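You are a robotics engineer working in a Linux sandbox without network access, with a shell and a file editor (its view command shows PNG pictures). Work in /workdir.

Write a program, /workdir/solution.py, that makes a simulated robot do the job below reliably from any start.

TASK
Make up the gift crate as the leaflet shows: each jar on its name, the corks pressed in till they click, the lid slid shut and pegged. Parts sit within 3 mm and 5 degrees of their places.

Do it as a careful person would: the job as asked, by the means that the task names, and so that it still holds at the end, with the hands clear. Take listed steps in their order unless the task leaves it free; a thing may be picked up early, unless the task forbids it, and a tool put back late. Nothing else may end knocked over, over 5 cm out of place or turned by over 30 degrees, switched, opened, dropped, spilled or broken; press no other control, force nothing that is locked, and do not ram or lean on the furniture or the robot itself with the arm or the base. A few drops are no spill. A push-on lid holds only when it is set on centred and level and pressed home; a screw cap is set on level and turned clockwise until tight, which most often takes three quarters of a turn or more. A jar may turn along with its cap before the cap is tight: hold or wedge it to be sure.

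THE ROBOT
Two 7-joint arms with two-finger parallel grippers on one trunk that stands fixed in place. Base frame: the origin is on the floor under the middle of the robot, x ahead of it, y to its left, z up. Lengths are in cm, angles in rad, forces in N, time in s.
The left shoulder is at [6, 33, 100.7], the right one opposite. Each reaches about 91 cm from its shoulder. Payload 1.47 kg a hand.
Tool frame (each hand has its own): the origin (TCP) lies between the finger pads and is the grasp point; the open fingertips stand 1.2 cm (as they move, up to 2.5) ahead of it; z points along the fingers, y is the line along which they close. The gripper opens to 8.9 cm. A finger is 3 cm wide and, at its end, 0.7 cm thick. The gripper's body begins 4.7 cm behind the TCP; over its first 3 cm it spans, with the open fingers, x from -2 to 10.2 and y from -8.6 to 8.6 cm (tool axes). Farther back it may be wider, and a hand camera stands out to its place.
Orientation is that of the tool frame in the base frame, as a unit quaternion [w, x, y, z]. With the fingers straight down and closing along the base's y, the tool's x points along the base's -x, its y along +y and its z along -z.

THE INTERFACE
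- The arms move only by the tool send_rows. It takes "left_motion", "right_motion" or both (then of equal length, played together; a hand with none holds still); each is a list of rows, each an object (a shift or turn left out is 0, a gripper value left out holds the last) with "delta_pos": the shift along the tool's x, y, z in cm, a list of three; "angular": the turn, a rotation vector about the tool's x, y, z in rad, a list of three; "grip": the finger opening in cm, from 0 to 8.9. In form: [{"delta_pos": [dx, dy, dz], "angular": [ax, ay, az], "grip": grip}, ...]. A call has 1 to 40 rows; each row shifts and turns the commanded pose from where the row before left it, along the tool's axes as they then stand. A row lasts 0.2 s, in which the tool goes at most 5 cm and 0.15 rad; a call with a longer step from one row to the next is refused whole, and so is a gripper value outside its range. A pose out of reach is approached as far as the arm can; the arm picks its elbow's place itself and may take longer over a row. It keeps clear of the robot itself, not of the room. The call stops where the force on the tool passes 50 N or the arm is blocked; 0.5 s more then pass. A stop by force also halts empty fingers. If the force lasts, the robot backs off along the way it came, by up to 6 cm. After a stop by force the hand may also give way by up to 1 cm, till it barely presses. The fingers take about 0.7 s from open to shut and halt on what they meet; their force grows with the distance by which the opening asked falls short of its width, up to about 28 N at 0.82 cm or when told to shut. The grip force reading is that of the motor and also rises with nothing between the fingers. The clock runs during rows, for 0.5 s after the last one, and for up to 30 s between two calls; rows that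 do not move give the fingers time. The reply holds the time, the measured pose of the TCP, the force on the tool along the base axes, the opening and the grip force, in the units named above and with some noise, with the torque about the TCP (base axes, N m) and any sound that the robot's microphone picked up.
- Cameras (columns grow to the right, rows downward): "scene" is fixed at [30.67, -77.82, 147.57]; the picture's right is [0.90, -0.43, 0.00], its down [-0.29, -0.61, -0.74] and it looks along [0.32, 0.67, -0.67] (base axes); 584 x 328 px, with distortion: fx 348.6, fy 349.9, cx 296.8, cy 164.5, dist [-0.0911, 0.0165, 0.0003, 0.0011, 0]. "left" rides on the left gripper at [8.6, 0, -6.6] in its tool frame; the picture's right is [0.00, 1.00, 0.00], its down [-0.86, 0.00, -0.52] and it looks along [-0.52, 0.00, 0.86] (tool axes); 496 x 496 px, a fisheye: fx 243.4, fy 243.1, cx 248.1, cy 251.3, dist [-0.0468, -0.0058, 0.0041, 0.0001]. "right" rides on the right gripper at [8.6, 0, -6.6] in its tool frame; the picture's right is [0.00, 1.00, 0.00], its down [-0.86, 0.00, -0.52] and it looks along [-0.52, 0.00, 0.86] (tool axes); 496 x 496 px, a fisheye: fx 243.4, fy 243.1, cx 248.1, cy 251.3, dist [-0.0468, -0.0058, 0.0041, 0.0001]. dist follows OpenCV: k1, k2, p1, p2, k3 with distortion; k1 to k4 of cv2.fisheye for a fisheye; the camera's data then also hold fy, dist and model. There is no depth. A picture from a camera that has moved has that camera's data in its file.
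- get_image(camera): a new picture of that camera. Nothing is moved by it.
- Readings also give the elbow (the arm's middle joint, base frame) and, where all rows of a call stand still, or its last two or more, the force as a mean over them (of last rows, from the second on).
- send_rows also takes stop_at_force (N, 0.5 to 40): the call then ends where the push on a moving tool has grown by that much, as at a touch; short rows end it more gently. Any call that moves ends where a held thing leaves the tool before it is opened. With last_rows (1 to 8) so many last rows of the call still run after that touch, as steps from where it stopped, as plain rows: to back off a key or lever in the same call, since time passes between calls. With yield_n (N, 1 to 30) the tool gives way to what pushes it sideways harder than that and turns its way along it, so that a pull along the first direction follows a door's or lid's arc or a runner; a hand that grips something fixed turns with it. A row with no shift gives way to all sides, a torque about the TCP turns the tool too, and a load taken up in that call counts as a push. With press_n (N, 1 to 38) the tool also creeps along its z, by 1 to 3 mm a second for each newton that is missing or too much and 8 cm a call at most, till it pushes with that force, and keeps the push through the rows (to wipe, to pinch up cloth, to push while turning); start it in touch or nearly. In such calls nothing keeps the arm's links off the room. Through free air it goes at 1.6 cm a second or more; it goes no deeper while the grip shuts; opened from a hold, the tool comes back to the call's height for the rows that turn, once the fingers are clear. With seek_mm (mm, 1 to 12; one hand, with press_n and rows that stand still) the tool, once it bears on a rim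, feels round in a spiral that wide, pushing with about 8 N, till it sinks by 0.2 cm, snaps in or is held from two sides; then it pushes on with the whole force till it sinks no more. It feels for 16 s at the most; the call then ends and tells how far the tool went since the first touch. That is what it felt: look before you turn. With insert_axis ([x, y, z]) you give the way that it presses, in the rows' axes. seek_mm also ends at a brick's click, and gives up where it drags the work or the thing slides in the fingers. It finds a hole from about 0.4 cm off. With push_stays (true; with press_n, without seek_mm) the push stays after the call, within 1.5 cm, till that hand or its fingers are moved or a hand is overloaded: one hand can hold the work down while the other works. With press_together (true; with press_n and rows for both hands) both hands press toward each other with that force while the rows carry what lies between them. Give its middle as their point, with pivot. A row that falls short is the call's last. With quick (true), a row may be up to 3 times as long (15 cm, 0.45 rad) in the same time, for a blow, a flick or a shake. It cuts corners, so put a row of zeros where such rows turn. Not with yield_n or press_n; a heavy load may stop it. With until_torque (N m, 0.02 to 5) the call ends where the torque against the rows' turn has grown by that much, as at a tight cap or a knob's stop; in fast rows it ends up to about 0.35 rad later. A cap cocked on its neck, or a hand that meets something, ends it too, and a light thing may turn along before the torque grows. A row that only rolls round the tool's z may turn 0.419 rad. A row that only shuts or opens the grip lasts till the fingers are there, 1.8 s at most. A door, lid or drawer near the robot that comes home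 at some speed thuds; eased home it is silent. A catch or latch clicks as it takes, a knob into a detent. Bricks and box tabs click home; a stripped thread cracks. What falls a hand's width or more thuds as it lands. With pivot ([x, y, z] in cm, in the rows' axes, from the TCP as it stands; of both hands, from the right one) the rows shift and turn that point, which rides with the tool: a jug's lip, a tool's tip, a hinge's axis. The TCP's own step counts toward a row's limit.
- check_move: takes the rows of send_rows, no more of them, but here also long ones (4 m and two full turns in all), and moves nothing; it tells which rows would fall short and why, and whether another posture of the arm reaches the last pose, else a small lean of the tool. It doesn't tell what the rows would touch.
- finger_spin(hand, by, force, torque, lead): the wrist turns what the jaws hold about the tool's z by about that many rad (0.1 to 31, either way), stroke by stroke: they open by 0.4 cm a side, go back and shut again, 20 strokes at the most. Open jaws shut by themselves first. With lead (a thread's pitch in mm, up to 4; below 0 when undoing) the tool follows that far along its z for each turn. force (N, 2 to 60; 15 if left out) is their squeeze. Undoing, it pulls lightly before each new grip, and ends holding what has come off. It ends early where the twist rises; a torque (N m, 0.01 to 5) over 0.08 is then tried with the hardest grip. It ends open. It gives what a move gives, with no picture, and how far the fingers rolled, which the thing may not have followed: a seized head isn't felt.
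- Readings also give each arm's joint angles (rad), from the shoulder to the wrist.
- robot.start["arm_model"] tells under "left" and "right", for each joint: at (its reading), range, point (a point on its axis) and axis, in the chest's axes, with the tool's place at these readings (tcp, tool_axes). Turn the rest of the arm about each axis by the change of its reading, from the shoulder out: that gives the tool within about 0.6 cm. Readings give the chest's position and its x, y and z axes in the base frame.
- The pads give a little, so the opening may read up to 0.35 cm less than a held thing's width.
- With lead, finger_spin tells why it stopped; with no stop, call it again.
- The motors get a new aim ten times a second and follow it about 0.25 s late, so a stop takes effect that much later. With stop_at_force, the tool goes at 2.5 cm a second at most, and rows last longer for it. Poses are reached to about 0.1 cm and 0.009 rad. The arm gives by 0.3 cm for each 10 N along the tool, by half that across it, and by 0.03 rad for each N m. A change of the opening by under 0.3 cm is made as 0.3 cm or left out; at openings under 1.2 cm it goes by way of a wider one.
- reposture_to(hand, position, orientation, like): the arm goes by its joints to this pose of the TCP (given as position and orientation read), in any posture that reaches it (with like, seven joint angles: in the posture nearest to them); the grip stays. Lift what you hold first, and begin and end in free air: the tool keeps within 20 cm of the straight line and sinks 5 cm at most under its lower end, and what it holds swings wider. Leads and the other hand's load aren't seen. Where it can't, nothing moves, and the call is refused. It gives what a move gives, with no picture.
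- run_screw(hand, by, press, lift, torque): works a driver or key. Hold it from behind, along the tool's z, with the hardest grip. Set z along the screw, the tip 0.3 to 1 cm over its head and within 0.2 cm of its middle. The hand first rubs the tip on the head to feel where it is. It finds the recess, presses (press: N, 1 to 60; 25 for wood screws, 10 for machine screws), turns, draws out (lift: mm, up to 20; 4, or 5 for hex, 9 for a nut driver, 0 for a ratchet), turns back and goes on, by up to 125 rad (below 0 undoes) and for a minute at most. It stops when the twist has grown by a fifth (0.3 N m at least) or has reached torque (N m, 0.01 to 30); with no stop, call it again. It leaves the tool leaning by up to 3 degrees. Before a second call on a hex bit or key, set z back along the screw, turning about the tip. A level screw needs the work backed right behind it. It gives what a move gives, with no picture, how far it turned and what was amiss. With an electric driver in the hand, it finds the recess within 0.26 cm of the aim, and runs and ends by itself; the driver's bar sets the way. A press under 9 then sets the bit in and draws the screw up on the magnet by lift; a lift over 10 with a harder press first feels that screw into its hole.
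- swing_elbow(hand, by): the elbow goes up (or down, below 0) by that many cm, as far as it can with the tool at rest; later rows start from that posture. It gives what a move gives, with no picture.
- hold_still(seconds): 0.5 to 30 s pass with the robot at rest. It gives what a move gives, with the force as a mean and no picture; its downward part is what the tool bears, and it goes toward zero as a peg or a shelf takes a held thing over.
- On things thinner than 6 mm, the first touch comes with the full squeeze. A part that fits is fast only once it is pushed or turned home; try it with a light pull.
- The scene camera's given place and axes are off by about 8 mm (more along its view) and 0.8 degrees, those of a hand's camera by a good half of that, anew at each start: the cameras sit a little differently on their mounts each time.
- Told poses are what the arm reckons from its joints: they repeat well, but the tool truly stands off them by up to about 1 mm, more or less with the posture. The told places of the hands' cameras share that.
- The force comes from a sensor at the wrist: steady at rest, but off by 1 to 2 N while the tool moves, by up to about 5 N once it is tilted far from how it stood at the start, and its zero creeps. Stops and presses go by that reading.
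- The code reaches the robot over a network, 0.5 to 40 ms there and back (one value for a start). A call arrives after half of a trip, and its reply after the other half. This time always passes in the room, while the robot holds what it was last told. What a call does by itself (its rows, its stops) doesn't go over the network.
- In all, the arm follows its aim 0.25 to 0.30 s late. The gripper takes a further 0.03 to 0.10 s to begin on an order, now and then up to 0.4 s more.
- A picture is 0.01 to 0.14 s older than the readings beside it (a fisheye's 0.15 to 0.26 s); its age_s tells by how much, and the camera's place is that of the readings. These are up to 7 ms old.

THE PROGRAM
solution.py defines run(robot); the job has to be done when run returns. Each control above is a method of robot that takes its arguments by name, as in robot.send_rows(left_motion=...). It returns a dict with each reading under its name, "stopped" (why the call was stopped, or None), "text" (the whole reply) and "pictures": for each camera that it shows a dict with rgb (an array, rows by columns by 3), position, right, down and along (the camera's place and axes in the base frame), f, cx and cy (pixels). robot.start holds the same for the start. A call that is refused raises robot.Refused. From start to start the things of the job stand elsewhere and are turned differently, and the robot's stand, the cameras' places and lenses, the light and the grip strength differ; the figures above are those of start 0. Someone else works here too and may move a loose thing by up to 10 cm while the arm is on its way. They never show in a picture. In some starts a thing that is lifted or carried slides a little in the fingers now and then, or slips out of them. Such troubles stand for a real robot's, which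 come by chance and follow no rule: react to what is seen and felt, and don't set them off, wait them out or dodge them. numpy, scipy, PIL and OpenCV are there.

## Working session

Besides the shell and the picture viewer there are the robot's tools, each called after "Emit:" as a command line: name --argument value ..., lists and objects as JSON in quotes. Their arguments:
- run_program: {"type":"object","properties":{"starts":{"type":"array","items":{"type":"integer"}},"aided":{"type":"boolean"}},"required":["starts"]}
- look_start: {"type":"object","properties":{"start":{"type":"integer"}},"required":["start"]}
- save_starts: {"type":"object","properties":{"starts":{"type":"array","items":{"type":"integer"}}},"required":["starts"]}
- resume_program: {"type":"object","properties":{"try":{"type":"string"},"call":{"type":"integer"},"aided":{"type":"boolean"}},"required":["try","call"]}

Start 0 reads:
time_s: 0.0
left_position: [46.05, 24.68, 106.85]
left_orientation: [0.0, 0.001, 1.0, 0.0]
left_wrist_force: [0.0, 0.0, 0.0]
left_wrist_torque: [0.0, 0.0, 0.0]
left_grip_width: 8.88
left_grasp_force: 0.1
left_joint angles: [1.173, -0.37, -0.806, 1.99, -0.267, 1.419, -2.7]
left_elbow: [6.69, 41.1, 129.3]
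right_position: [43.84, -14.81, 106.09]
right_orientation: [0.001, 0.001, 1.0, 0.0]
right_wrist_force: [0.0, 0.0, 0.0]
right_wrist_torque: [0.0, 0.0, 0.0]
right_grip_width: 8.88
right_grasp_force: 0.1
right_joint angles: [1.51, -0.356, -0.899, 1.977, -0.281, 1.398, -2.447]
right_elbow: [9.6, -40.41, 129.3]
chest position: [0.01, 0.01, 100.68]
chest axes: [[1.0, -0.0004, 0.0], [0.0004, 1.0, 0.0], [0.0, 0.0, 1.0]]
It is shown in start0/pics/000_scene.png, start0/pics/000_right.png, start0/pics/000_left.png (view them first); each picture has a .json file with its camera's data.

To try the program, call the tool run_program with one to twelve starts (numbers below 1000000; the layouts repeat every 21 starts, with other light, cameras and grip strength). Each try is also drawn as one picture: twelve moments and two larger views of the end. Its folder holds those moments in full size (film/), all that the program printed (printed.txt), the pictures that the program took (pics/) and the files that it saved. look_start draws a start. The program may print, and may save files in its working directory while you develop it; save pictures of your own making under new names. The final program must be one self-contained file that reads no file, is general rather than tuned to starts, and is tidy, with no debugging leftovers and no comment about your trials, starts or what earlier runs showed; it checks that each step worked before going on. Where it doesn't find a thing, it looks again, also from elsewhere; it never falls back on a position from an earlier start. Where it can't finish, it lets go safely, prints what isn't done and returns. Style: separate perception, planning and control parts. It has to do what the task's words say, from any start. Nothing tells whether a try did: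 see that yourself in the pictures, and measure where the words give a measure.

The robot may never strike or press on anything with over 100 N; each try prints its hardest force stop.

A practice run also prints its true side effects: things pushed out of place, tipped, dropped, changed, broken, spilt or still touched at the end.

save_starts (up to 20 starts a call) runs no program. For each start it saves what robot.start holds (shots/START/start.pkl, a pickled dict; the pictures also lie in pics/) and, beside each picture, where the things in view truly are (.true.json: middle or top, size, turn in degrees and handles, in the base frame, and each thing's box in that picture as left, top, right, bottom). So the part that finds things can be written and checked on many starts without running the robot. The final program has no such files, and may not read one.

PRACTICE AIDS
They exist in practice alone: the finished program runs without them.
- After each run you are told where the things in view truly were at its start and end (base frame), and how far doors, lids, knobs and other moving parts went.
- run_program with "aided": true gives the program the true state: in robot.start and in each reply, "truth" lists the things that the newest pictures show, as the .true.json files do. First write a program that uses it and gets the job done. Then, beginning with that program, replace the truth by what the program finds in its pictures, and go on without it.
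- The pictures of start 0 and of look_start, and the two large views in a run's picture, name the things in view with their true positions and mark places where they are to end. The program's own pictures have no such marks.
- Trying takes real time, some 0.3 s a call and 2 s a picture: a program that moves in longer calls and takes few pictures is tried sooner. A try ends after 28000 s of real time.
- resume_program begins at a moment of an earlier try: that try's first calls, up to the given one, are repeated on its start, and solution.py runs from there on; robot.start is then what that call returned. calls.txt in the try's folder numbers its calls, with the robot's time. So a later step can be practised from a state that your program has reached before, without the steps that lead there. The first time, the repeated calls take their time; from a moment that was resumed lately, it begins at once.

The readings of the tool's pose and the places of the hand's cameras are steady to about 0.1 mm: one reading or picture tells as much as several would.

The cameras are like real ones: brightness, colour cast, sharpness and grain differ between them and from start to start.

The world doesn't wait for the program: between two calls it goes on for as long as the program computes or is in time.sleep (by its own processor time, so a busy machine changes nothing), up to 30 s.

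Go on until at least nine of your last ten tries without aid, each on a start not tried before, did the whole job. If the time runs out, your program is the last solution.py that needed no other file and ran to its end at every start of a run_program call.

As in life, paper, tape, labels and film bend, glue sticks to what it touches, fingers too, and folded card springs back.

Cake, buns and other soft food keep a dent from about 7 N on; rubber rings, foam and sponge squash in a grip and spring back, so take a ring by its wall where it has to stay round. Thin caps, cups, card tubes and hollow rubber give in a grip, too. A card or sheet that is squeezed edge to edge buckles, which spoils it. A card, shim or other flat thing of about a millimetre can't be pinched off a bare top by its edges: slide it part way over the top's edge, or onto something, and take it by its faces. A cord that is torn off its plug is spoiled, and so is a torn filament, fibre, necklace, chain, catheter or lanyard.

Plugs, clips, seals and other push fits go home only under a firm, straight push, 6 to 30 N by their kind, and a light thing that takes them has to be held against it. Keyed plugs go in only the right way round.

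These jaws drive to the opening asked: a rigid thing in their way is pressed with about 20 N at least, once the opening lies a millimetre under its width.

```bash
cd /workdir; ls -laR . | head -50; cat start0/pics/*.json; nproc; free -g; python3 -c "import cv2, scipy, numpy; print(cv2.__version__, scipy.__version__, numpy.__version__)"; pip list 2>/dev/null
```

```text
.:
total 16
drwxr-xr-x  4 agent agent 4096 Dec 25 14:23 .
drwxr-xr-x 22 root  root  4096 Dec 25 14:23 ..
drwxr-xr-x  2 agent agent 4096 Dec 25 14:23 pics
drwxr-xr-x  3 agent agent 4096 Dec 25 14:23 start0

./pics:
total 8
drwxr-xr-x 2 agent agent 4096 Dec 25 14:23 .
drwxr-xr-x 4 agent agent 4096 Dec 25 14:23 ..

./start0:
total 12
drwxr-xr-x 3 agent agent 4096 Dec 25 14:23 .
drwxr-xr-x 4 agent agent 4096 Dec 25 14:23 ..
drwxr-xr-x 2 agent agent 4096 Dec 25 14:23 pics

./start0/pics:
total 1004
drwxr-xr-x 2 agent agent   4096 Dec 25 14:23 .
drwxr-xr-x 3 agent agent   4096 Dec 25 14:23 ..
-rw-r--r-- 1 agent agent    270 Jan  1  1970 000_left.json
-rw-r--r-- 1 agent agent 335063 Jan  1  1970 000_left.png
-rw-r--r-- 1 agent agent    270 Jan  1  1970 000_right.json
-rw-r--r-- 1 agent agent 348135 Jan  1  1970 000_right.png
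-rw-r--r-- 1 agent agent    274 Jan  1  1970 000_scene.json
-rw-r--r-- 1 agent agent 321764 Jan  1  1970 000_scene.png
{"position": [37.29, 24.62, 113.53], "right": [0.0018, 1.0, 0.0003], "down": [0.8558, -0.0018, 0.5174], "along": [0.5174, -0.0007, -0.8558], "f": 243.4, "cx": 248.1, "cy": 251.3, "fy": 243.1, "dist": [-0.0468, -0.0058, 0.0041, 0.0001], "model": "fisheye", "age_s": 0.23}{"position": [35.19, -14.74, 112.66], "right": [0.0025, 1.0, 0.0006], "down": [0.855, -0.0024, 0.5186], "along": [0.5186, -0.0009, -0.855], "f": 243.4, "cx": 248.1, "cy": 251.3, "fy": 243.1, "dist": [-0.0468, -0.0058, 0.0041, 0.0001], "model": "fisheye", "age_s": 0.162}{"position": [30.67, -77.82, 147.57], "right": [0.9044, -0.4266, 0.0], "down": [-0.2867, -0.6078, -0.7405], "along": [0.3159, 0.6698, -0.672], "f": 348.6, "cx": 296.8, "cy": 164.5, "fy": 349.9, "dist": [-0.0911, 0.0165, 0.0003, 0.0011, 0], "model": "radial", "age_s": 0.043}2
               total        used        free      shared  buff/cache   available
Mem:               3           0           3           0           0           3
Swap:              0           0           0
4.12.0 1.16.1 2.3.5
```

View /workdir/start0/pics/000_scene.png

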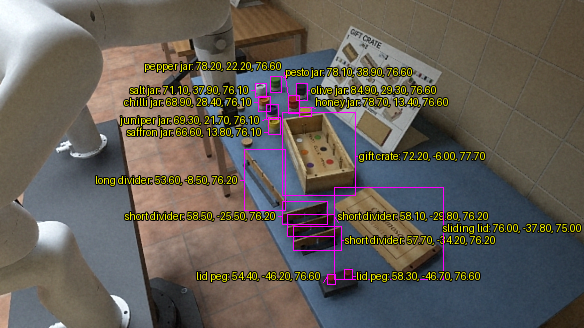

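View /workdir/start0/pics/000_right.png

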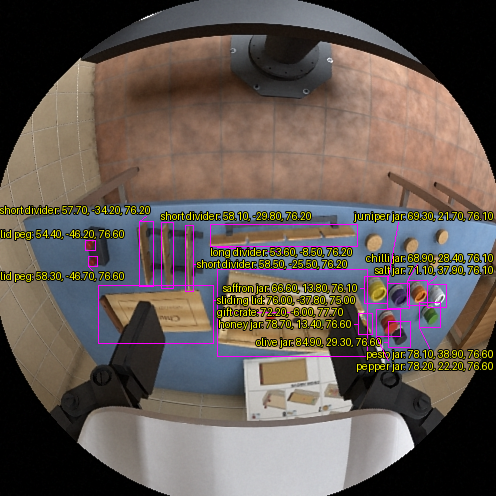

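View /workdir/start0/pics/000_left.png

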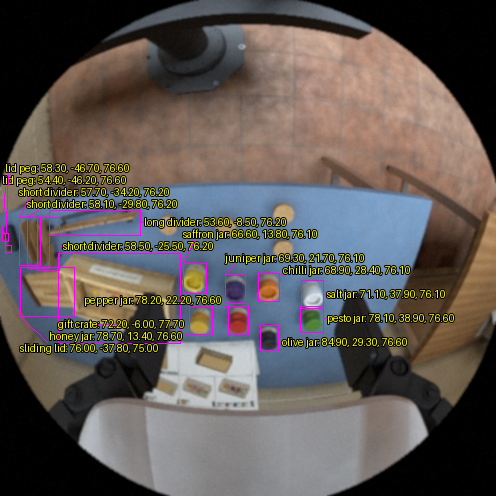

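Emit:
save_starts --starts '[0,1,2,3,4,5,6,7,8,9,10,11,12,13,14,15,16,17,18,19]'

```text
shots/0: start.pkl, pics/000_scene.true.json, pics/000_right.true.json, pics/000_left.true.json
shots/1: start.pkl, pics/000_scene.true.json, pics/000_right.true.json, pics/000_left.true.json
shots/2: start.pkl, pics/000_scene.true.json, pics/000_right.true.json, pics/000_left.true.json
shots/3: start.pkl, pics/000_scene.true.json, pics/000_right.true.json, pics/000_left.true.json
shots/4: start.pkl, pics/000_scene.true.json, pics/000_right.true.json, pics/000_left.true.json
shots/5: start.pkl, pics/000_scene.true.json, pics/000_right.true.json, pics/000_left.true.json
shots/6: start.pkl, pics/000_scene.true.json, pics/000_right.true.json, pics/000_left.true.json
shots/7: start.pkl, pics/000_scene.true.json, pics/000_right.true.json, pics/000_left.true.json
shots/8: start.pkl, pics/000_scene.true.json, pics/000_right.true.json, pics/000_left.true.json
shots/9: start.pkl, pics/000_scene.true.json, pics/000_right.true.json, pics/000_left.true.json
shots/10: start.pkl, pics/000_scene.true.json, pics/000_right.true.json, pics/000_left.true.json
shots/11: start.pkl, pics/000_scene.true.json, pics/000_right.true.json, pics/000_left.true.json
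shots/12: start.pkl, pics/000_scene.true.json, pics/000_right.true.json, pics/000_left.true.json
shots/13: start.pkl, pics/000_scene.true.json, pics/000_right.true.json, pics/000_left.true.json
shots/14: start.pkl, pics/000_scene.true.json, pics/000_right.true.json, pics/000_left.true.json
shots/15: start.pkl, pics/000_scene.true.json, pics/000_right.true.json, pics/000_left.true.json
shots/16: start.pkl, pics/000_scene.true.json, pics/000_right.true.json, pics/000_left.true.json
shots/17: start.pkl, pics/000_scene.true.json, pics/000_right.true.json, pics/000_left.true.json
shots/18: start.pkl, pics/000_scene.true.json, pics/000_right.true.json, pics/000_left.true.json
shots/19: start.pkl, pics/000_scene.true.json, pics/000_right.true.json, pics/000_left.true.json
```

Emit:
look_start --start 1

```text
time_s: 0.0
left_position: [42.39, 18.51, 104.3]
left_orientation: [0.001, 0.001, 1.0, 0.0]
left_wrist_force: [0.0, 0.0, 0.0]
left_wrist_torque: [0.0, 0.0, 0.0]
left_grip_width: 8.87
left_grasp_force: 0.0
left_joint angles: [0.682, -0.309, -0.262, 2.126, -0.082, 1.314, -2.691]
left_elbow: [3.69, 36.59, 130.2]
right_position: [36.46, -14.38, 110.61]
right_orientation: [0.0, 0.001, 1.0, 0.0]
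right_wrist_force: [0.0, 0.0, 0.0]
right_wrist_torque: [0.0, 0.0, 0.0]
right_grip_width: 8.87
right_grasp_force: 0.0
right_joint angles: [1.002, -0.431, -0.344, 2.032, -0.141, 1.52, -2.447]
right_elbow: [3.29, -40.5, 129.41]
chest position: [0.02, 0.01, 100.71]
chest axes: [[1.0, -0.0004, 0.0], [0.0004, 1.0, 0.0], [0.0, 0.0, 1.0]]
pictures: runs/002_start1/pics/000_scene.png, runs/002_start1/pics/000_right.png, runs/002_start1/pics/000_left.png
```

```bash
cd /workdir; ls shots/0 shots/0/pics; cat shots/0/pics/000_scene.true.json; echo; python3 -c "
import pickle
d=pickle.load(open('shots/0/start.pkl','rb'))
for k,v in d.items():
    if k=='pictures':
        for c,p in v.items(): print(c,{a:(b if a!='rgb' else b.shape) for a,b in p.items()})
    else: print(k,repr(v))
"
```

```text
shots/0:
pics
start.pkl

shots/0/pics:
000_left.json
000_left.png
000_left.true.json
000_right.json
000_right.png
000_right.true.json
000_scene.json
000_scene.png
000_scene.true.json
{"time_s": 0.0, "things": [{"name": "gift crate", "centre": [72.2, -6.0, 77.7], "size": [28.0, 14.4, 7.5], "yaw": -101.0, "tilt": 0, "foot_top_z": [74.0, 81.5], "box": [282, 112, 355, 195]}, {"name": "long divider", "centre": [53.6, -8.5, 76.2], "size": [25.5, 0.3, 3.6], "yaw": -85.0, "tilt": 0, "foot_top_z": [74.4, 78.0], "box": [244, 149, 285, 210]}, {"name": "short divider", "centre": [58.5, -25.5, 76.2], "size": [12.7, 0.3, 3.6], "yaw": -6.0, "tilt": 0, "foot_top_z": [74.4, 78.0], "box": [282, 201, 327, 224]}, {"name": "short divider", "centre": [58.1, -29.8, 76.2], "size": [12.7, 0.3, 3.6], "yaw": -6.0, "tilt": 0, "foot_top_z": [74.4, 78.0], "box": [287, 214, 334, 236]}, {"name": "short divider", "centre": [57.7, -34.2, 76.2], "size": [12.7, 0.3, 3.6], "yaw": -6.0, "tilt": 0, "foot_top_z": [74.4, 78.0], "box":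 [293, 226, 341, 250]}, {"name": "pesto jar", "centre": [78.1, 38.9, 76.6], "size": [4.2, 4.2, 5.3], "yaw": -59.0, "tilt": 0, "foot_top_z": [74.0, 79.3], "box": [270, 76, 281, 92]}, {"name": "olive jar", "centre": [84.9, 29.3, 76.6], "size": [4.2, 4.2, 5.3], "yaw": -82.0, "tilt": 0, "foot_top_z": [74.0, 79.3], "box": [296, 83, 307, 100]}, {"name": "pepper jar", "centre": [78.2, 22.2, 76.6], "size": [4.2, 4.2, 5.3], "yaw": -71.0, "tilt": 0, "foot_top_z": [74.0, 79.3], "box": [288, 95, 299, 113]}, {"name": "honey jar", "centre": [78.7, 13.4, 76.6], "size": [4.2, 4.2, 5.3], "yaw": -77.0, "tilt": 0, "foot_top_z": [74.0, 79.3], "box": [299, 107, 311, 116]}, {"name": "salt jar", "centre": [71.1, 37.9, 76.1], "size": [4.2, 4.2, 4.2], "yaw": -102.0, "tilt": 0, "foot_top_z": [74.0, 78.2], "box": [255, 83, 266, 97]}, {"name": "chilli jar", "centre": [68.9, 28.4, 76.1], "size": [4.2, 4.2, 4.2], "yaw": -93.0, "tilt": 0, "foot_top_z": [74.0, 78.2], "box": [258, 96, 270, 111]}, {"name": "juniper jar", "centre": [69.3, 21.7, 76.1], "size": [4.2, 4.2, 4.2], "yaw": -102.0, "tilt": 0, "foot_top_z": [74.0, 78.2], "box": [266, 104, 278, 119]}, {"name": "saffron jar", "centre": [66.6, 13.8, 76.1], "size": [4.2, 4.2, 4.2], "yaw": -99.0, "tilt": 0, "foot_top_z": [74.0, 78.2], "box": [268, 117, 280, 134]}, {"name": "sliding lid", "centre": [76.0, -37.8, 75.0], "size": [27.2, 13.5, 2.0], "yaw": -83.0, "tilt": 0, "foot_top_z": [74.0, 76.0], "handles": [[77.6, -50.4, 75.2]], "box": [334, 187, 443, 279]}, {"name": "lid peg", "centre": [54.4, -46.2, 76.6], "size": [1.6, 1.6, 4.5], "yaw": -98.0, "tilt": 0, "foot_top_z": [74.4, 78.9], "box": [327, 274, 335, 284]}, {"name": "lid peg", "centre": [58.3, -46.7, 76.6], "size": [1.6, 1.6, 4.5], "yaw": -98.0, "tilt": 0, "foot_top_z": [74.4, 78.9], "box": [344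, 269, 352, 279]}]}
stopped None
text 'time_s: 0.0\nleft_position: [46.05, 24.68, 106.85]\nleft_orientation: [0.0, 0.001, 1.0, 0.0]\nleft_wrist_force: [0.0, 0.0, 0.0]\nleft_wrist_torque: [0.0, 0.0, 0.0]\nleft_grip_width: 8.88\nleft_grasp_force: 0.1\nleft_joint angles: [1.173, -0.37, -0.806, 1.99, -0.267, 1.419, -2.7]\nleft_elbow: [6.69, 41.1, 129.3]\nright_position: [43.84, -14.81, 106.09]\nright_orientation: [0.001, 0.001, 1.0, 0.0]\nright_wrist_force: [0.0, 0.0, 0.0]\nright_wrist_torque: [0.0, 0.0, 0.0]\nright_grip_width: 8.88\nright_grasp_force: 0.1\nright_joint angles: [1.51, -0.356, -0.899, 1.977, -0.281, 1.398, -2.447]\nright_elbow: [9.6, -40.41, 129.3]\nchest position: [0.01, 0.01, 100.68]\nchest axes: [[1.0, -0.0004, 0.0], [0.0004, 1.0, 0.0], [0.0, 0.0, 1.0]]'
time_s 0.0
left_position [46.05, 24.68, 106.85]
left_orientation [0.0, 0.001, 1.0, 0.0]
left_wrist_force [0.0, 0.0, 0.0]
left_wrist_torque [0.0, 0.0, 0.0]
left_grip_width 8.88
left_grasp_force 0.1
left_joint angles [1.173, -0.37, -0.806, 1.99, -0.267, 1.419, -2.7]
left_elbow [6.69, 41.1, 129.3]
right_position [43.84, -14.81, 106.09]
right_orientation [0.001, 0.001, 1.0, 0.0]
right_wrist_force [0.0, 0.0, 0.0]
right_wrist_torque [0.0, 0.0, 0.0]
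right_grip_width 8.88
right_grasp_force 0.1
right_joint angles [1.51, -0.356, -0.899, 1.977, -0.281, 1.398, -2.447]
right_elbow [9.6, -40.41, 129.3]
chest position [0.01, 0.01, 100.68]
chest axes [[1.0, -0.0004, 0.0], [0.0004, 1.0, 0.0], [0.0, 0.0, 1.0]]
scene {'position': array([ 30.67, -77.82, 147.57]), 'right': array([ 0.9044, -0.4266,  0.    ]), 'down': array([-0.2867, -0.6078, -0.7405]), 'along': array([ 0.3159,  0.6698, -0.672 ]), 'f': 348.6, 'cx': 296.8, 'cy': 164.5, 'fy': 349.9, 'dist': array([-0.0911,  0.0165,  0.0003,  0.0011,  0.    ]), 'model': 'radial', 'age_s': 0.043, 'rgb': (328, 584, 3)}
right {'position': array([ 35.19, -14.74, 112.66]), 'right': array([2.5e-03, 1.0e+00, 6.0e-04]), 'down': array([ 0.855 , -0.0024,  0.5186]), 'along': array([ 0.5186, -0.0009, -0.855 ]), 'f': 243.4, 'cx': 248.1, 'cy': 251.3, 'fy': 243.1, 'dist': array([-0.0468, -0.0058,  0.0041,  0.0001]), 'model': 'fisheye', 'age_s': 0.162, 'rgb': (496, 496, 3)}
left {'position': array([ 37.29,  24.62, 113.53]), 'right': array([1.8e-03, 1.0e+00, 3.0e-04]), 'down': array([ 0.8558, -0.0018,  0.5174]), 'along': array([ 5.174e-01, -7.000e-04, -8.558e-01]), 'f': 243.4, 'cx': 248.1, 'cy': 251.3, 'fy': 243.1, 'dist': array([-0.0468, -0.0058,  0.0041,  0.0001]), 'model': 'fisheye', 'age_s': 0.23, 'rgb': (496, 496, 3)}
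arm_model {'left': {'at': [1.17338, -0.36984, -0.80687, 1.9902, -0.26756, 1.4186, -2.69933], 'range': [[-3.05433, 3.05433], [-2.02458, 2.05949], [-3.05433, 3.05433], [-0.05236, 3.15905], [-3.05433, 3.05433], [-1.65806, 3.10669], [-3.05433, 3.05433]], 'point': [[6.0, 33.0, 0.0], [6.0, 33.0, 0.0], [1.9, 42.76, 27.32], [6.71, 41.11, 28.63], [39.2, 27.96, 30.84], [39.2, 27.96, 30.84], [46.07, 24.71, 21.14]], 'axis': [[0.0, 0.0, -1.0], [0.9221, 0.3871, 0.0], [0.1399, -0.3332, -0.9324], [0.3773, 0.8886, -0.261], [-0.8931, 0.4236, 0.1514], [0.4286, 0.9035, 0.0003], [-0.0003, -0.0002, 1.0]], 'slides': [False, False, False, False, False, False, False], 'tcp': [46.07, 24.71, 6.16], 'tool_axes': [[-1.0, 0.0007, -0.0003], [0.0007, 1.0, 0.0002], [0.0003, 0.0002, -1.0]]}, 'right': {'at': [1.51006, -0.35587, -0.89815, 1.97781, -0.28152, 1.39714, -2.4466], 'range': [[-3.05433, 3.05433], [-2.02458, 2.05949], [-3.05433, 3.05433], [-0.05236, 3.15905], [-3.05433, 3.05433], [-1.65806, 3.10669], [-3.05433, 3.05433]], 'point': [[6.0, -33.0, 0.0], [6.0, -33.0, 0.0], [5.38, -43.19, 27.46], [9.67, -40.38, 28.6], [37.97, -19.65, 30.06], [37.97, -19.65, 30.06], [43.84, -14.8, 20.37]], 'axis': [[0.0, 0.0, 1.0], [-0.9982, 0.0606, 0.0], [-0.0211, -0.3478, 0.9373], [-0.5775, 0.7696, 0.2725], [0.7578, 0.6295, -0.1716], [-0.6391, 0.7691, -0.0013], [0.0017, -0.0002, -1.0]], 'slides': [False, False, False, False, False, False, False], 'tcp': [43.86, -14.8, 5.39], 'tool_axes': [[-1.0, 0.0017, -0.0017], [0.0017, 1.0, -0.0002], [0.0017, -0.0002, -1.0]]}}
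```

```bash
cd /workdir; mkdir -p v; python3 -c "
import cv2
im=cv2.imread('shots/0/pics/000_scene.png')
c=im[10:320,200:500]
cv2.imwrite('v/a.png',cv2.resize(c,None,fx=4,fy=4,interpolation=cv2.INTER_CUBIC))
"
```

```text
(no output)
```

View /workdir/v/a.png

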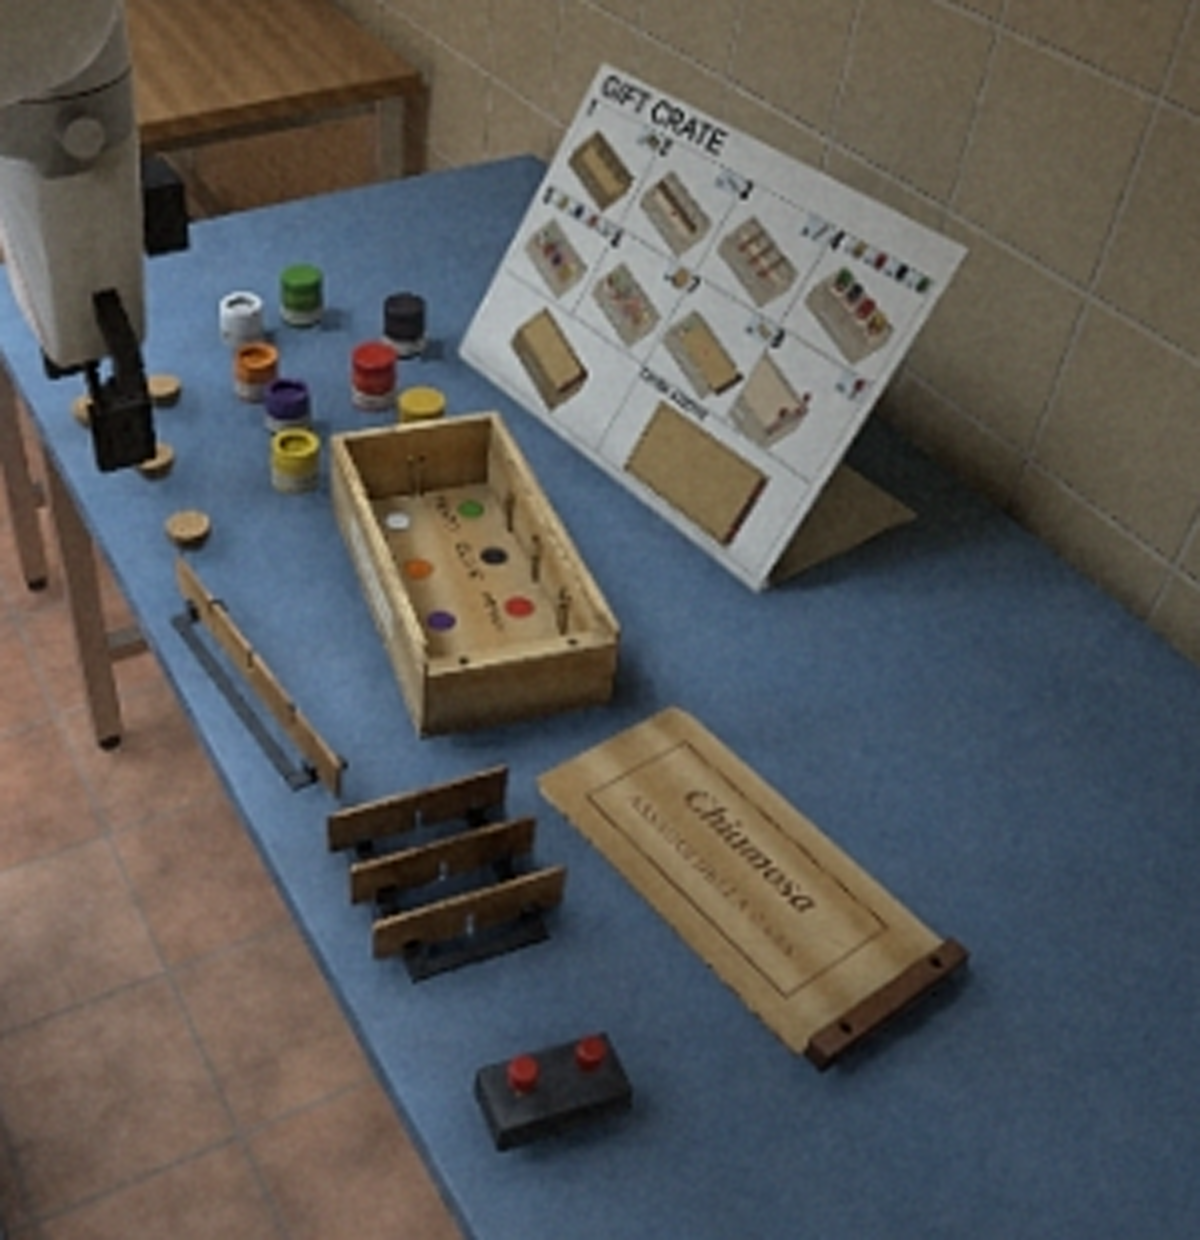

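```bash
cd /workdir; python3 -c "
import cv2, numpy as np
for k in range(0,20,10):
    ims=[cv2.imread(f'shots/{i}/pics/000_scene.png') for i in range(k,k+10)]
    for i,im in enumerate(ims): cv2.putText(im,str(k+i),(5,20),0,0.7,(0,255,255),2)
    ims+= [ims[0]*0]*2
    cv2.imwrite(f'v/m{k}.png',np.vstack([np.hstack(ims[j:j+3]) for j in range(0,12,3)]))
"
python3 -c "
import json
for i in range(20):
    T={}
    for c in ['scene','left','right']:
        for t in json.load(open(f'/workdir/shots/{i}/pics/000_{c}.true.json'))['things']:
            T[(t['name'],tuple(t['centre']))]=t
    print(i,'; '.join(f\"{t['name'].replace(' jar','').replace('divider','d')} {t['centre'][0]:.0f},{t['centre'][1]:.0f},{t['yaw']:.0f}\" for t in T.values()), [ (t['size'],t['foot_top_z']) for t in T.values() if t['name']=='gift crate'])
"
```

```text
0 gift crate 72,-6,-101; long d 54,-8,-85; short d 58,-26,-6; short d 58,-30,-6; short d 58,-34,-6; pesto 78,39,-59; olive 85,29,-82; pepper 78,22,-71; honey 79,13,-77; salt 71,38,-102; chilli 69,28,-93; juniper 69,22,-102; saffron 67,14,-99; sliding lid 76,-38,-83; lid peg 54,-46,-98; lid peg 58,-47,-98 [([28.0, 14.4, 7.5], [74.0, 81.5])]
1 gift crate 72,-4,-91; long d 54,-3,-85; short d 57,-29,2; short d 57,-34,2; short d 57,-38,2; pesto 83,35,-65; olive 86,22,-64; pepper 78,24,-97; honey 75,16,-105; salt 74,33,-101; chilli 67,29,-97; juniper 66,21,-94; saffron 67,15,-106; sliding lid 73,-38,-92; lid peg 56,-49,-89; lid peg 60,-49,-89 [([28.0, 14.4, 7.5], [74.0, 81.5])]
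2 gift crate 72,-4,-93; long d 59,-8,-97; short d 57,-27,-1; short d 57,-32,-1; short d 57,-36,-1; pesto 75,36,-95; olive 76,29,-81; pepper 82,24,-93; honey 74,20,-79; salt 68,39,-78; chilli 67,29,-78; juniper 67,23,-86; saffron 66,16,-106; sliding lid 75,-39,-87; lid peg 56,-47,-106; lid peg 59,-48,-106 [([28.0, 14.4, 7.5], [74.0, 81.5])]
3 gift crate 72,-5,-105; long d 54,-2,-82; short d 58,-28,3; short d 58,-32,3; short d 58,-36,3; pesto 84,26,-113; olive 83,19,-78; pepper 77,24,-87; honey 76,16,-83; salt 76,38,-74; chilli 67,29,-117; juniper 69,21,-99; saffron 66,15,-90; sliding lid 77,-39,-89; lid peg 54,-47,-120; lid peg 58,-49,-120 [([28.0, 14.4, 7.5], [74.0, 81.5])]
4 gift crate 72,-5,-91; long d 60,-6,-91; short d 58,-24,-2; short d 58,-29,-2; short d 58,-33,-2; pesto 77,36,-70; olive 78,29,-84; pepper 75,22,-76; honey 80,15,-84; salt 66,38,-86; chilli 66,29,-86; juniper 67,21,-93; saffron 73,14,-87; sliding lid 81,-39,-95; lid peg 58,-49,-80; lid peg 61,-48,-80 [([28.0, 14.4, 7.5], [74.0, 81.5])]
5 gift crate 76,-4,-97; long d 60,-8,-87; short d 57,-25,4; short d 57,-30,4; short d 58,-34,4; pesto 86,38,-77; olive 77,33,-88; pepper 83,20,-81; honey 74,19,-101; salt 77,40,-106; chilli 66,34,-95; juniper 67,22,-66; saffron 66,15,-93; sliding lid 73,-39,-90; lid peg 58,-50,-81; lid peg 62,-50,-81 [([28.0, 14.4, 7.5], [74.0, 81.5])]
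6 gift crate 71,-3,-90; long d 56,-3,-101; short d 58,-28,0; short d 58,-33,0; short d 58,-37,0; pesto 86,28,-114; olive 79,33,-116; pepper 86,18,-81; honey 75,19,-69; salt 68,38,-110; chilli 67,29,-63; juniper 74,26,-83; saffron 67,20,-85; sliding lid 74,-37,-91; lid peg 56,-49,-80; lid peg 60,-49,-80 [([28.0, 14.4, 7.5], [74.0, 81.5])]
7 gift crate 72,-4,-85; long d 56,-2,-91; short d 58,-29,1; short d 58,-33,1; short d 58,-38,1; pesto 75,39,-124; olive 79,29,-56; pepper 79,21,-88; honey 78,15,-98; salt 67,38,-96; chilli 71,31,-103; juniper 71,22,-77; saffron 70,16,-88; sliding lid 75,-40,-94; lid peg 56,-47,-59; lid peg 59,-45,-59 [([28.0, 14.4, 7.5], [74.0, 81.5])]
8 gift crate 72,-4,-88; long d 57,-9,-67; short d 58,-27,-2; short d 58,-32,-2; short d 58,-36,-2; pesto 84,35,-98; olive 75,34,-97; pepper 78,26,-77; honey 75,18,-63; salt 67,41,-112; chilli 67,31,-108; juniper 67,22,-91; saffron 66,15,-109; sliding lid 74,-38,-90; lid peg 57,-49,-68; lid peg 61,-47,-68 [([28.0, 14.4, 7.5], [74.0, 81.5])]
9 gift crate 70,-5,-87; long d 58,-3,-88; short d 58,-28,3; short d 58,-33,3; short d 58,-37,3; pesto 77,41,-105; olive 82,29,-123; pepper 75,24,-99; honey 78,16,-63; salt 70,37,-99; chilli 70,30,-88; juniper 66,23,-74; saffron 70,14,-97; sliding lid 77,-38,-90; lid peg 53,-44,-92; lid peg 57,-44,-92 [([28.0, 14.4, 7.5], [74.0, 81.5])]
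10 gift crate 72,-5,-93; long d 54,-8,-98; short d 57,-28,4; short d 57,-32,4; short d 58,-36,4; pesto 83,34,-68; olive 82,21,-70; pepper 75,27,-86; honey 88,13,-124; salt 70,38,-119; chilli 69,29,-74; juniper 66,22,-70; saffron 73,19,-107; sliding lid 77,-37,-89; lid peg 58,-44,-79; lid peg 62,-43,-79 [([28.0, 14.4, 7.5], [74.0, 81.5])]
11 gift crate 69,-4,-87; long d 56,-1,-86; short d 58,-27,-6; short d 58,-31,-6; short d 57,-35,-6; pesto 88,38,-77; olive 82,31,-72; pepper 85,24,-118; honey 76,16,-73; salt 75,41,-104; chilli 68,33,-91; juniper 72,24,-91; saffron 68,16,-114; sliding lid 76,-37,-96; lid peg 58,-43,-109; lid peg 62,-44,-109 [([28.0, 14.4, 7.5], [74.0, 81.5])]
12 gift crate 72,-7,-85; long d 56,-10,-101; short d 58,-27,0; short d 58,-32,0; short d 58,-36,0; pesto 82,32,-79; olive 85,24,-69; pepper 75,24,-103; honey 85,6,-105; salt 72,41,-69; chilli 75,30,-116; juniper 68,23,-72; saffron 72,14,-111; sliding lid 76,-37,-95; lid peg 55,-45,-120; lid peg 59,-46,-120 [([28.0, 14.4, 7.5], [74.0, 81.5])]
13 gift crate 70,-7,-94; long d 57,-5,-94; short d 58,-26,1; short d 58,-30,1; short d 58,-34,1; pesto 86,34,-74; olive 76,32,-85; pepper 79,26,-88; honey 76,17,-101; salt 66,36,-78; chilli 66,30,-81; juniper 69,21,-87; saffron 66,12,-103; sliding lid 81,-38,-97; lid peg 56,-42,-76; lid peg 59,-41,-76 [([28.0, 14.4, 7.5], [74.0, 81.5])]
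14 gift crate 71,-4,-95; long d 56,-10,-91; short d 57,-27,4; short d 57,-32,4; short d 58,-36,4; pesto 83,24,-71; olive 76,29,-88; pepper 75,21,-79; honey 77,14,-92; salt 79,35,-65; chilli 68,30,-66; juniper 68,22,-98; saffron 68,14,-85; sliding lid 74,-39,-85; lid peg 54,-46,-90; lid peg 58,-46,-90 [([28.0, 14.4, 7.5], [74.0, 81.5])]
15 gift crate 71,-4,-82; long d 56,-2,-97; short d 58,-25,-5; short d 58,-30,-5; short d 57,-34,-5; pesto 86,27,-68; olive 84,19,-91; pepper 76,22,-79; honey 75,16,-84; salt 75,29,-88; chilli 68,30,-90; juniper 65,22,-92; saffron 67,16,-88; sliding lid 75,-39,-93; lid peg 54,-45,-70; lid peg 58,-43,-70 [([28.0, 14.4, 7.5], [74.0, 81.5])]
16 gift crate 76,-6,-98; long d 59,-1,-103; short d 58,-25,-6; short d 58,-29,-6; short d 58,-34,-6; pesto 85,38,-89; olive 83,23,-63; pepper 75,26,-95; honey 74,17,-73; salt 76,40,-85; chilli 68,33,-74; juniper 69,24,-87; saffron 66,18,-91; sliding lid 75,-40,-100; lid peg 55,-41,-104; lid peg 59,-42,-104 [([28.0, 14.4, 7.5], [74.0, 81.5])]
17 gift crate 70,-6,-92; long d 54,-9,-95; short d 58,-28,-2; short d 58,-32,-2; short d 58,-37,-2; pesto 76,40,-84; olive 80,29,-83; pepper 78,22,-108; honey 84,14,-77; salt 68,38,-85; chilli 70,32,-72; juniper 68,23,-51; saffron 70,12,-61; sliding lid 77,-39,-82; lid peg 57,-47,-122; lid peg 60,-49,-122 [([28.0, 14.4, 7.5], [74.0, 81.5])]
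18 gift crate 72,-5,-88; long d 58,-7,-95; short d 58,-29,-10; short d 58,-33,-10; short d 57,-38,-10; pesto 84,30,-94; olive 74,31,-96; pepper 82,20,-88; honey 74,15,-89; salt 68,40,-99; chilli 67,32,-88; juniper 70,24,-88; saffron 68,16,-83; sliding lid 81,-39,-90; lid peg 56,-49,-85; lid peg 60,-49,-85 [([28.0, 14.4, 7.5], [74.0, 81.5])]
19 gift crate 69,-6,-87; long d 56,-7,-81; short d 58,-25,1; short d 58,-29,1; short d 58,-34,1; pesto 83,33,-93; olive 74,32,-73; pepper 75,24,-110; honey 76,15,-116; salt 76,41,-85; chilli 67,33,-108; juniper 67,23,-90; saffron 67,14,-85; sliding lid 81,-39,-87; lid peg 58,-49,-80; lid peg 62,-48,-80 [([28.0, 14.4, 7.5], [74.0, 81.5])]
```

View /workdir/v/m0.png

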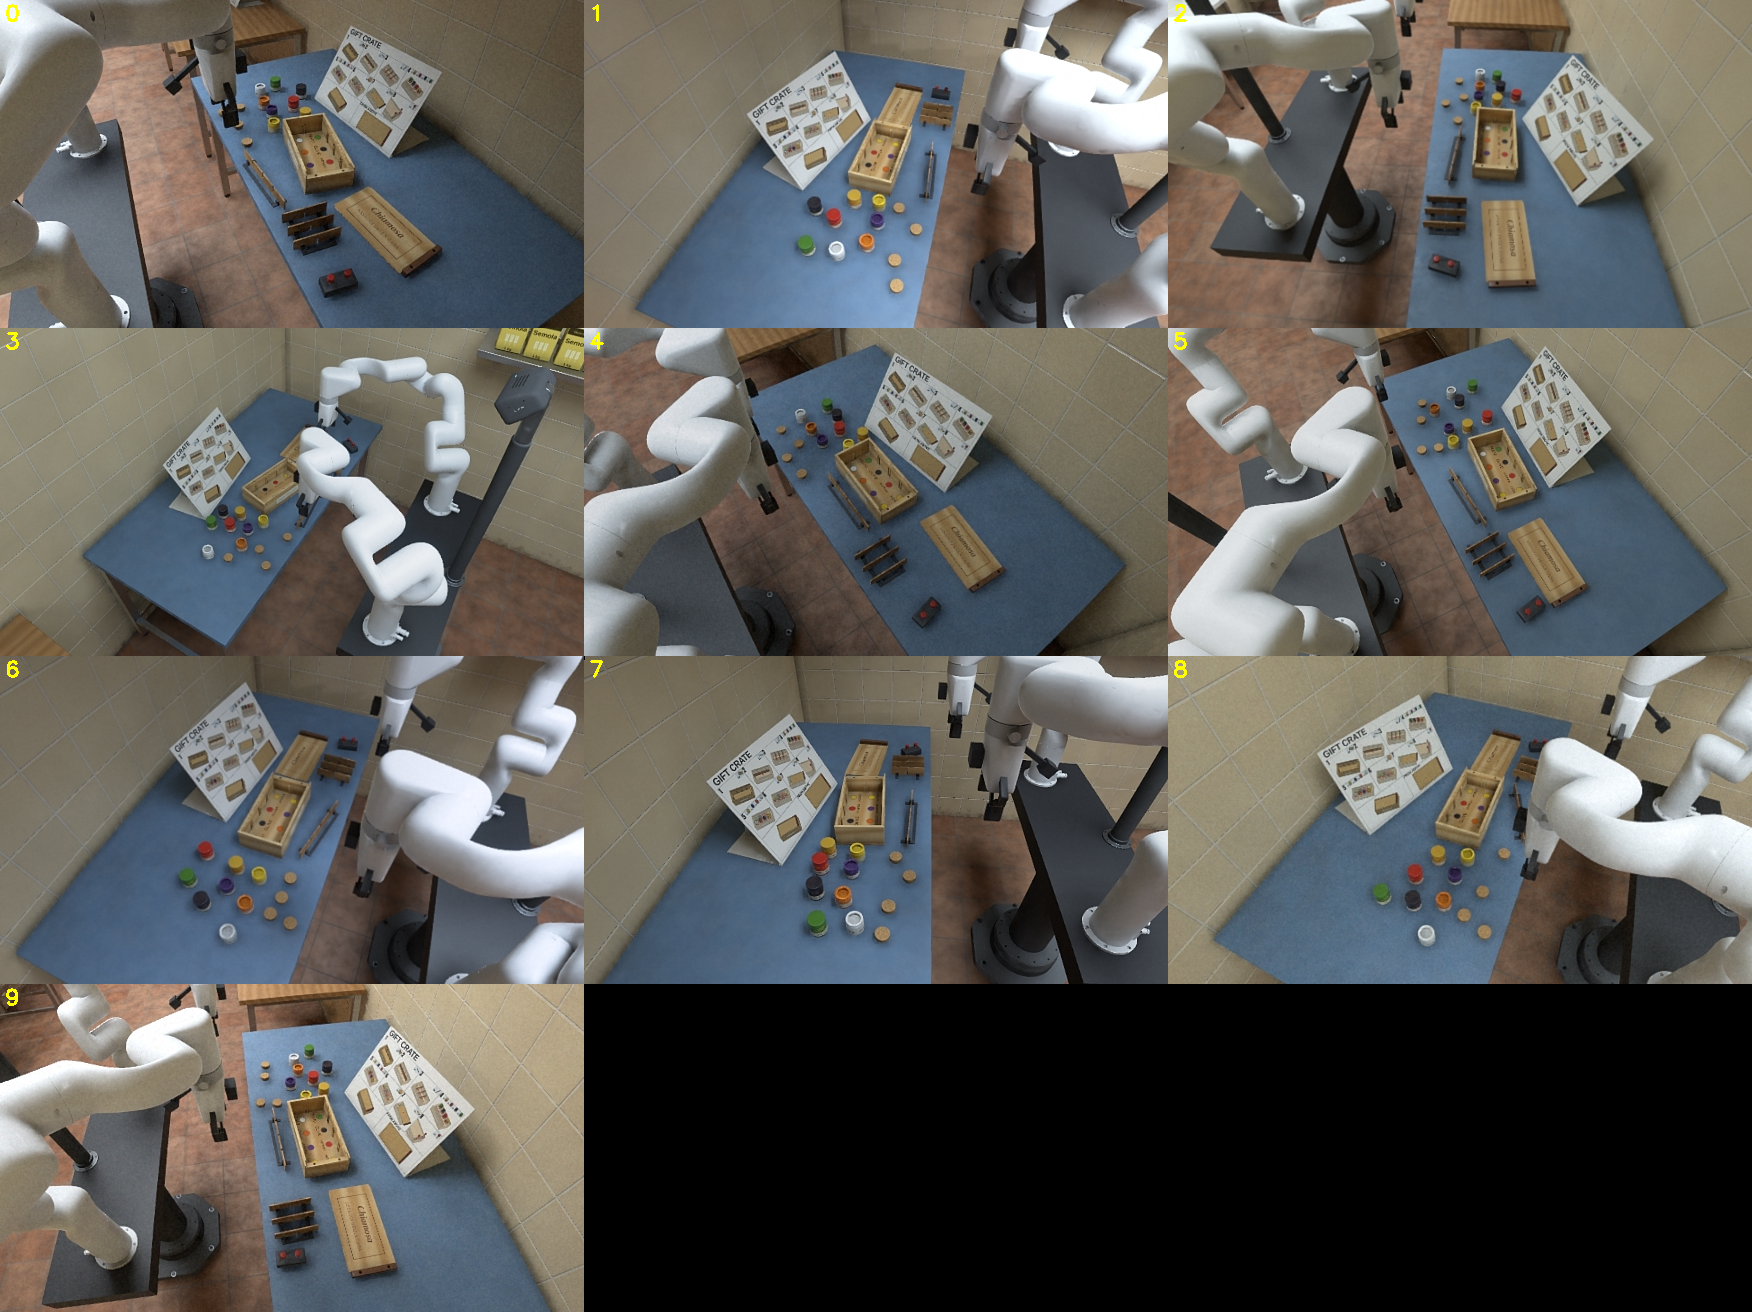

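View /workdir/v/m10.png

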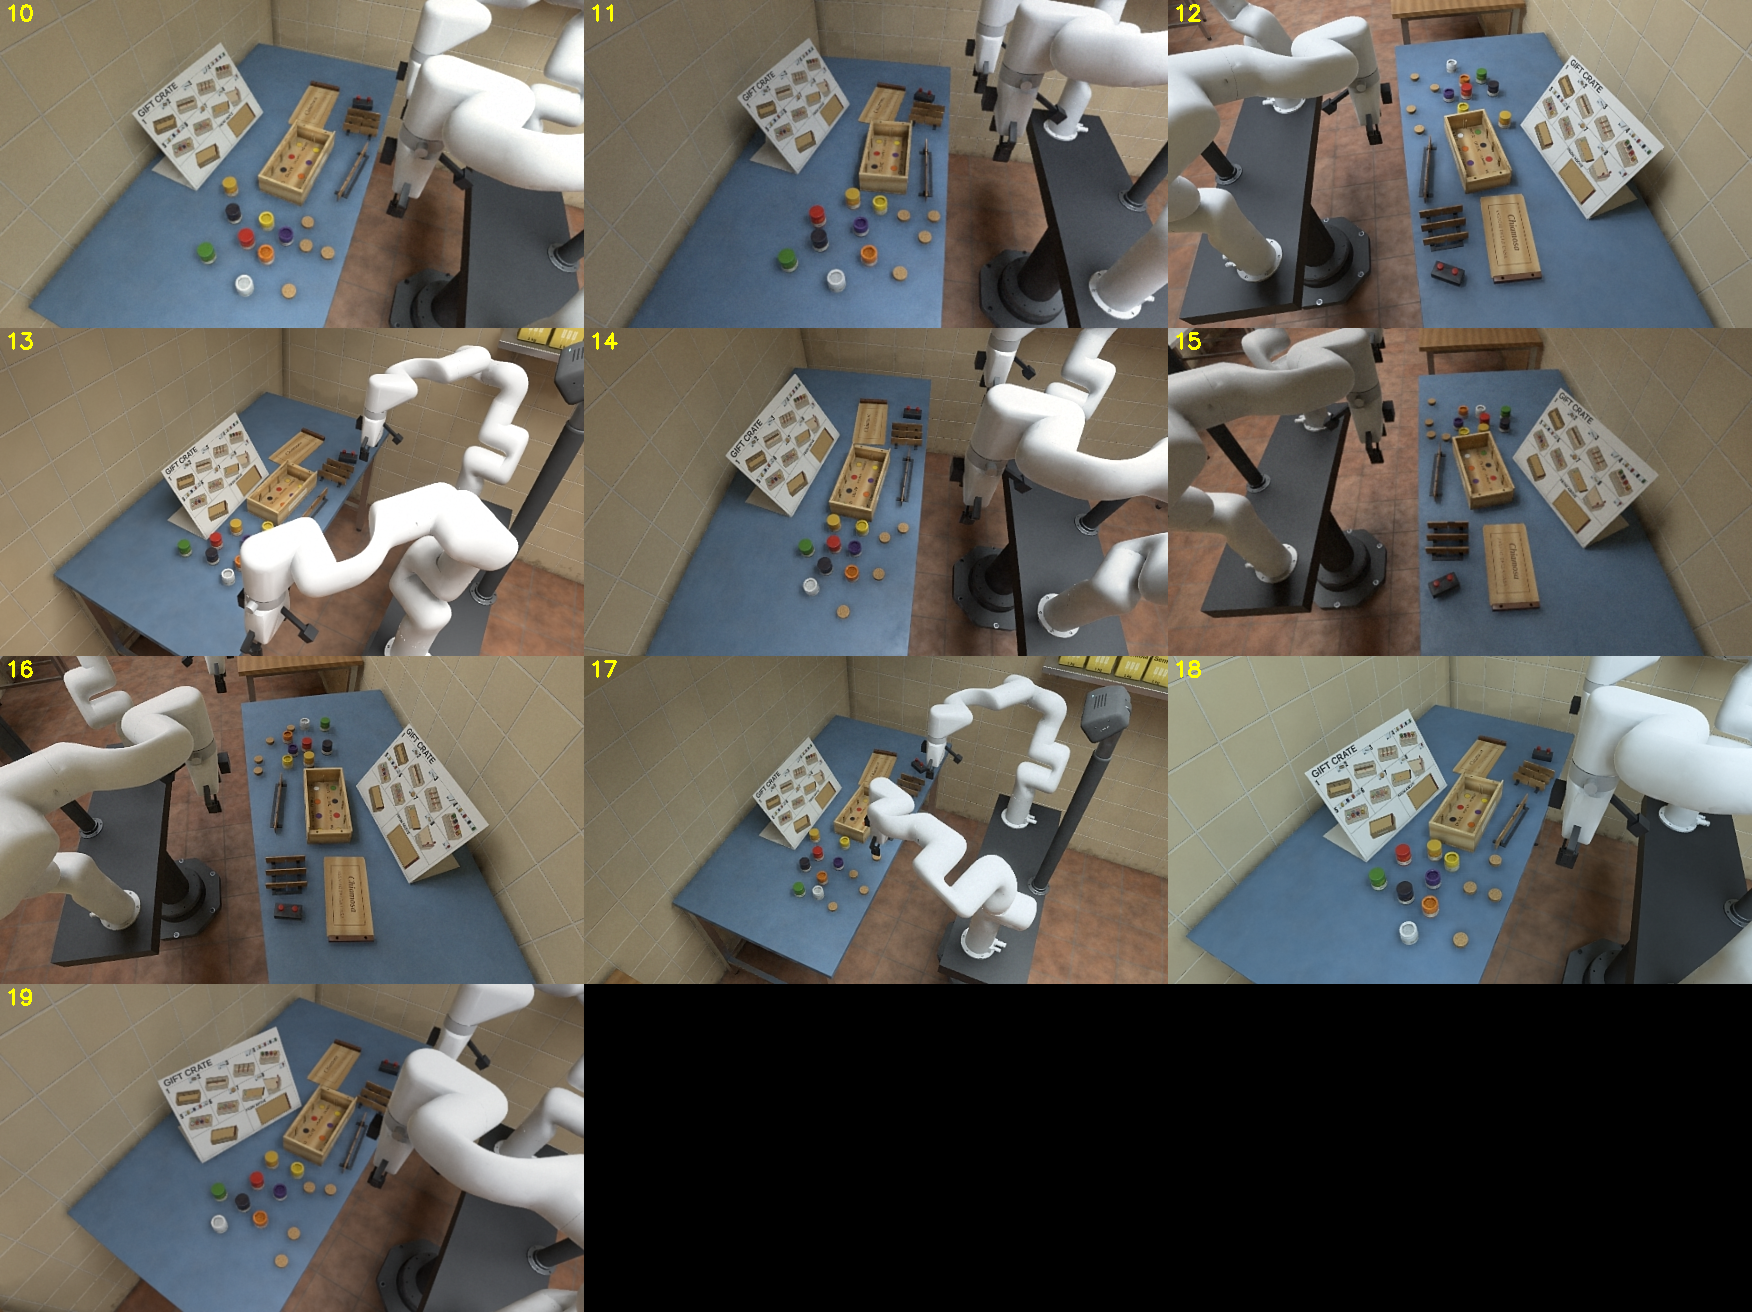

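```bash
mkdir -p /workdir/dev; cd /workdir; cat > dev/base.py <<'EOF'
import numpy as np, cv2, pickle
from scipy.spatial.transform import Rotation as Rot
def q2R(q): return Rot.from_quat([q[1],q[2],q[3],q[0]]).as_matrix()
def R2q(R):
    q=Rot.from_matrix(R).as_quat(); return [float(q[3]),float(q[0]),float(q[1]),float(q[2])]
def Rz(a): return Rot.from_rotvec([0,0,a]).as_matrix()
def Ry(a): return Rot.from_rotvec([0,a,0]).as_matrix()
def Rx(a): return Rot.from_rotvec([a,0,0]).as_matrix()
DOWN=np.diag([-1.,1,-1])
def down(yaw=0,pitch=0):
    # pitch>0: fingers point forward (away)
    return Rz(np.radians(yaw))@Ry(-np.radians(pitch))@DOWN
class Arm:
    def __init__(s,robot,name):
        s.r=robot; s.n=name; s.last=robot.start
        s.p=np.array(robot.start[name+'_position'],float); s.R=q2R(robot.start[name+'_orientation'])
    def meas(s):
        return np.array(s.last[s.n+'_position'],float), q2R(s.last[s.n+'_orientation'])
    def rows(s,p,R,grip=None,step=4.5,ang=0.14):
        d=np.array(p,float)-s.p; rv=Rot.from_matrix(s.R.T@R).as_rotvec()
        n=max(1,int(np.ceil(max(np.linalg.norm(d)/step,np.linalg.norm(rv)/ang))))
        rows=[];Rc=s.R.copy();dR=Rot.from_rotvec(rv/n).as_matrix()
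        for i in range(n):
            row={'delta_pos':(Rc.T@d/n).tolist(),'angular':(rv/n).tolist()}
            if grip is not None: row['grip']=grip
            rows.append(row);Rc=Rc@dR
        return rows
    def send(s,rows,**k):
        s.last=s.r.send_rows(**{s.n+'_motion':rows},**k); return s.last
    def go(s,p,R=None,grip=None,step=4.5,ang=0.14,**k):
        R=s.R if R is None else R
        rows=s.rows(p,R,grip,step,ang)
        for i in range(0,len(rows),40):
            o=s.send(rows[i:i+40],**k)
            if o['stopped']: break
        s.p=np.array(p,float); s.R=R
        m,Rm=s.meas()
        e=np.linalg.norm(m-s.p)
        print(s.n,'go',np.round(p,2),'->',m,'ang err %.4f'%np.linalg.norm(Rot.from_matrix(Rm.T@R).as_rotvec()),'F',o[s.n+'_wrist_force'],'g',o[s.n+'_grip_width'],o['stopped'],'t',o['time_s'])
        if o['stopped'] or e>0.5: s.p,s.R=m,Rm
        return o
    def look(s,tag=None):
        o=s.r.get_image(camera=s.n)
        if tag: pickle.dump(o,open(tag+'.pkl','wb'))
        return o
    def camat(s,c,R,**k):
        return s.go(np.array(c,float)-R@np.array([8.6,0,-6.6]),R,**k)
EOF
cat > solution.py <<'EOF'
import sys,os
print(os.getcwd(), os.path.exists('/workdir/dev/base.py'))
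EOF
cat dev/base.py >> solution.py
cat >> solution.py <<'EOF'
def run(robot):
    L=Arm(robot,'left'); R=Arm(robot,'right')
    o=L.go([45,35,105],down(0)); print(o['text']); print(o.keys(), o['pictures'].keys())
    R.camat([66,-6,108],down(0,35)); o=R.look('leaf1'); print(o['text']); print(o.keys())
    R.camat([76,-6,103],down(0,30)); R.look('leaf2')
    R.camat([76,-16,101],down(0,30)); R.look('leaf3')
    R.camat([76,2,101],down(0,30)); R.look('leaf4')
    R.camat([68,-6,100],down(0,-20)); R.look('crate1')
    R.camat([64,-6,93],down(0,-10)); R.look('crate2')
    R.camat([64,-14,93],down(0,-10)); R.look('crate3')
    R.camat([60,-6,100],down(0,-10));
    R.camat([43,-8,90],down(0,0)); R.look('long')
    R.camat([46,-30,92],down(0,0)); R.look('short')
    R.camat([46,-46,90],down(0,0)); R.look('peg')
    R.camat([66,-42,92],down(0,0)); R.look('lid')
    L.camat([50,24,95],down(0,0)); L.look('cork')
    L.camat([64,26,97],down(0,0)); L.look('jars')
EOF
```

```text
(no output)
```

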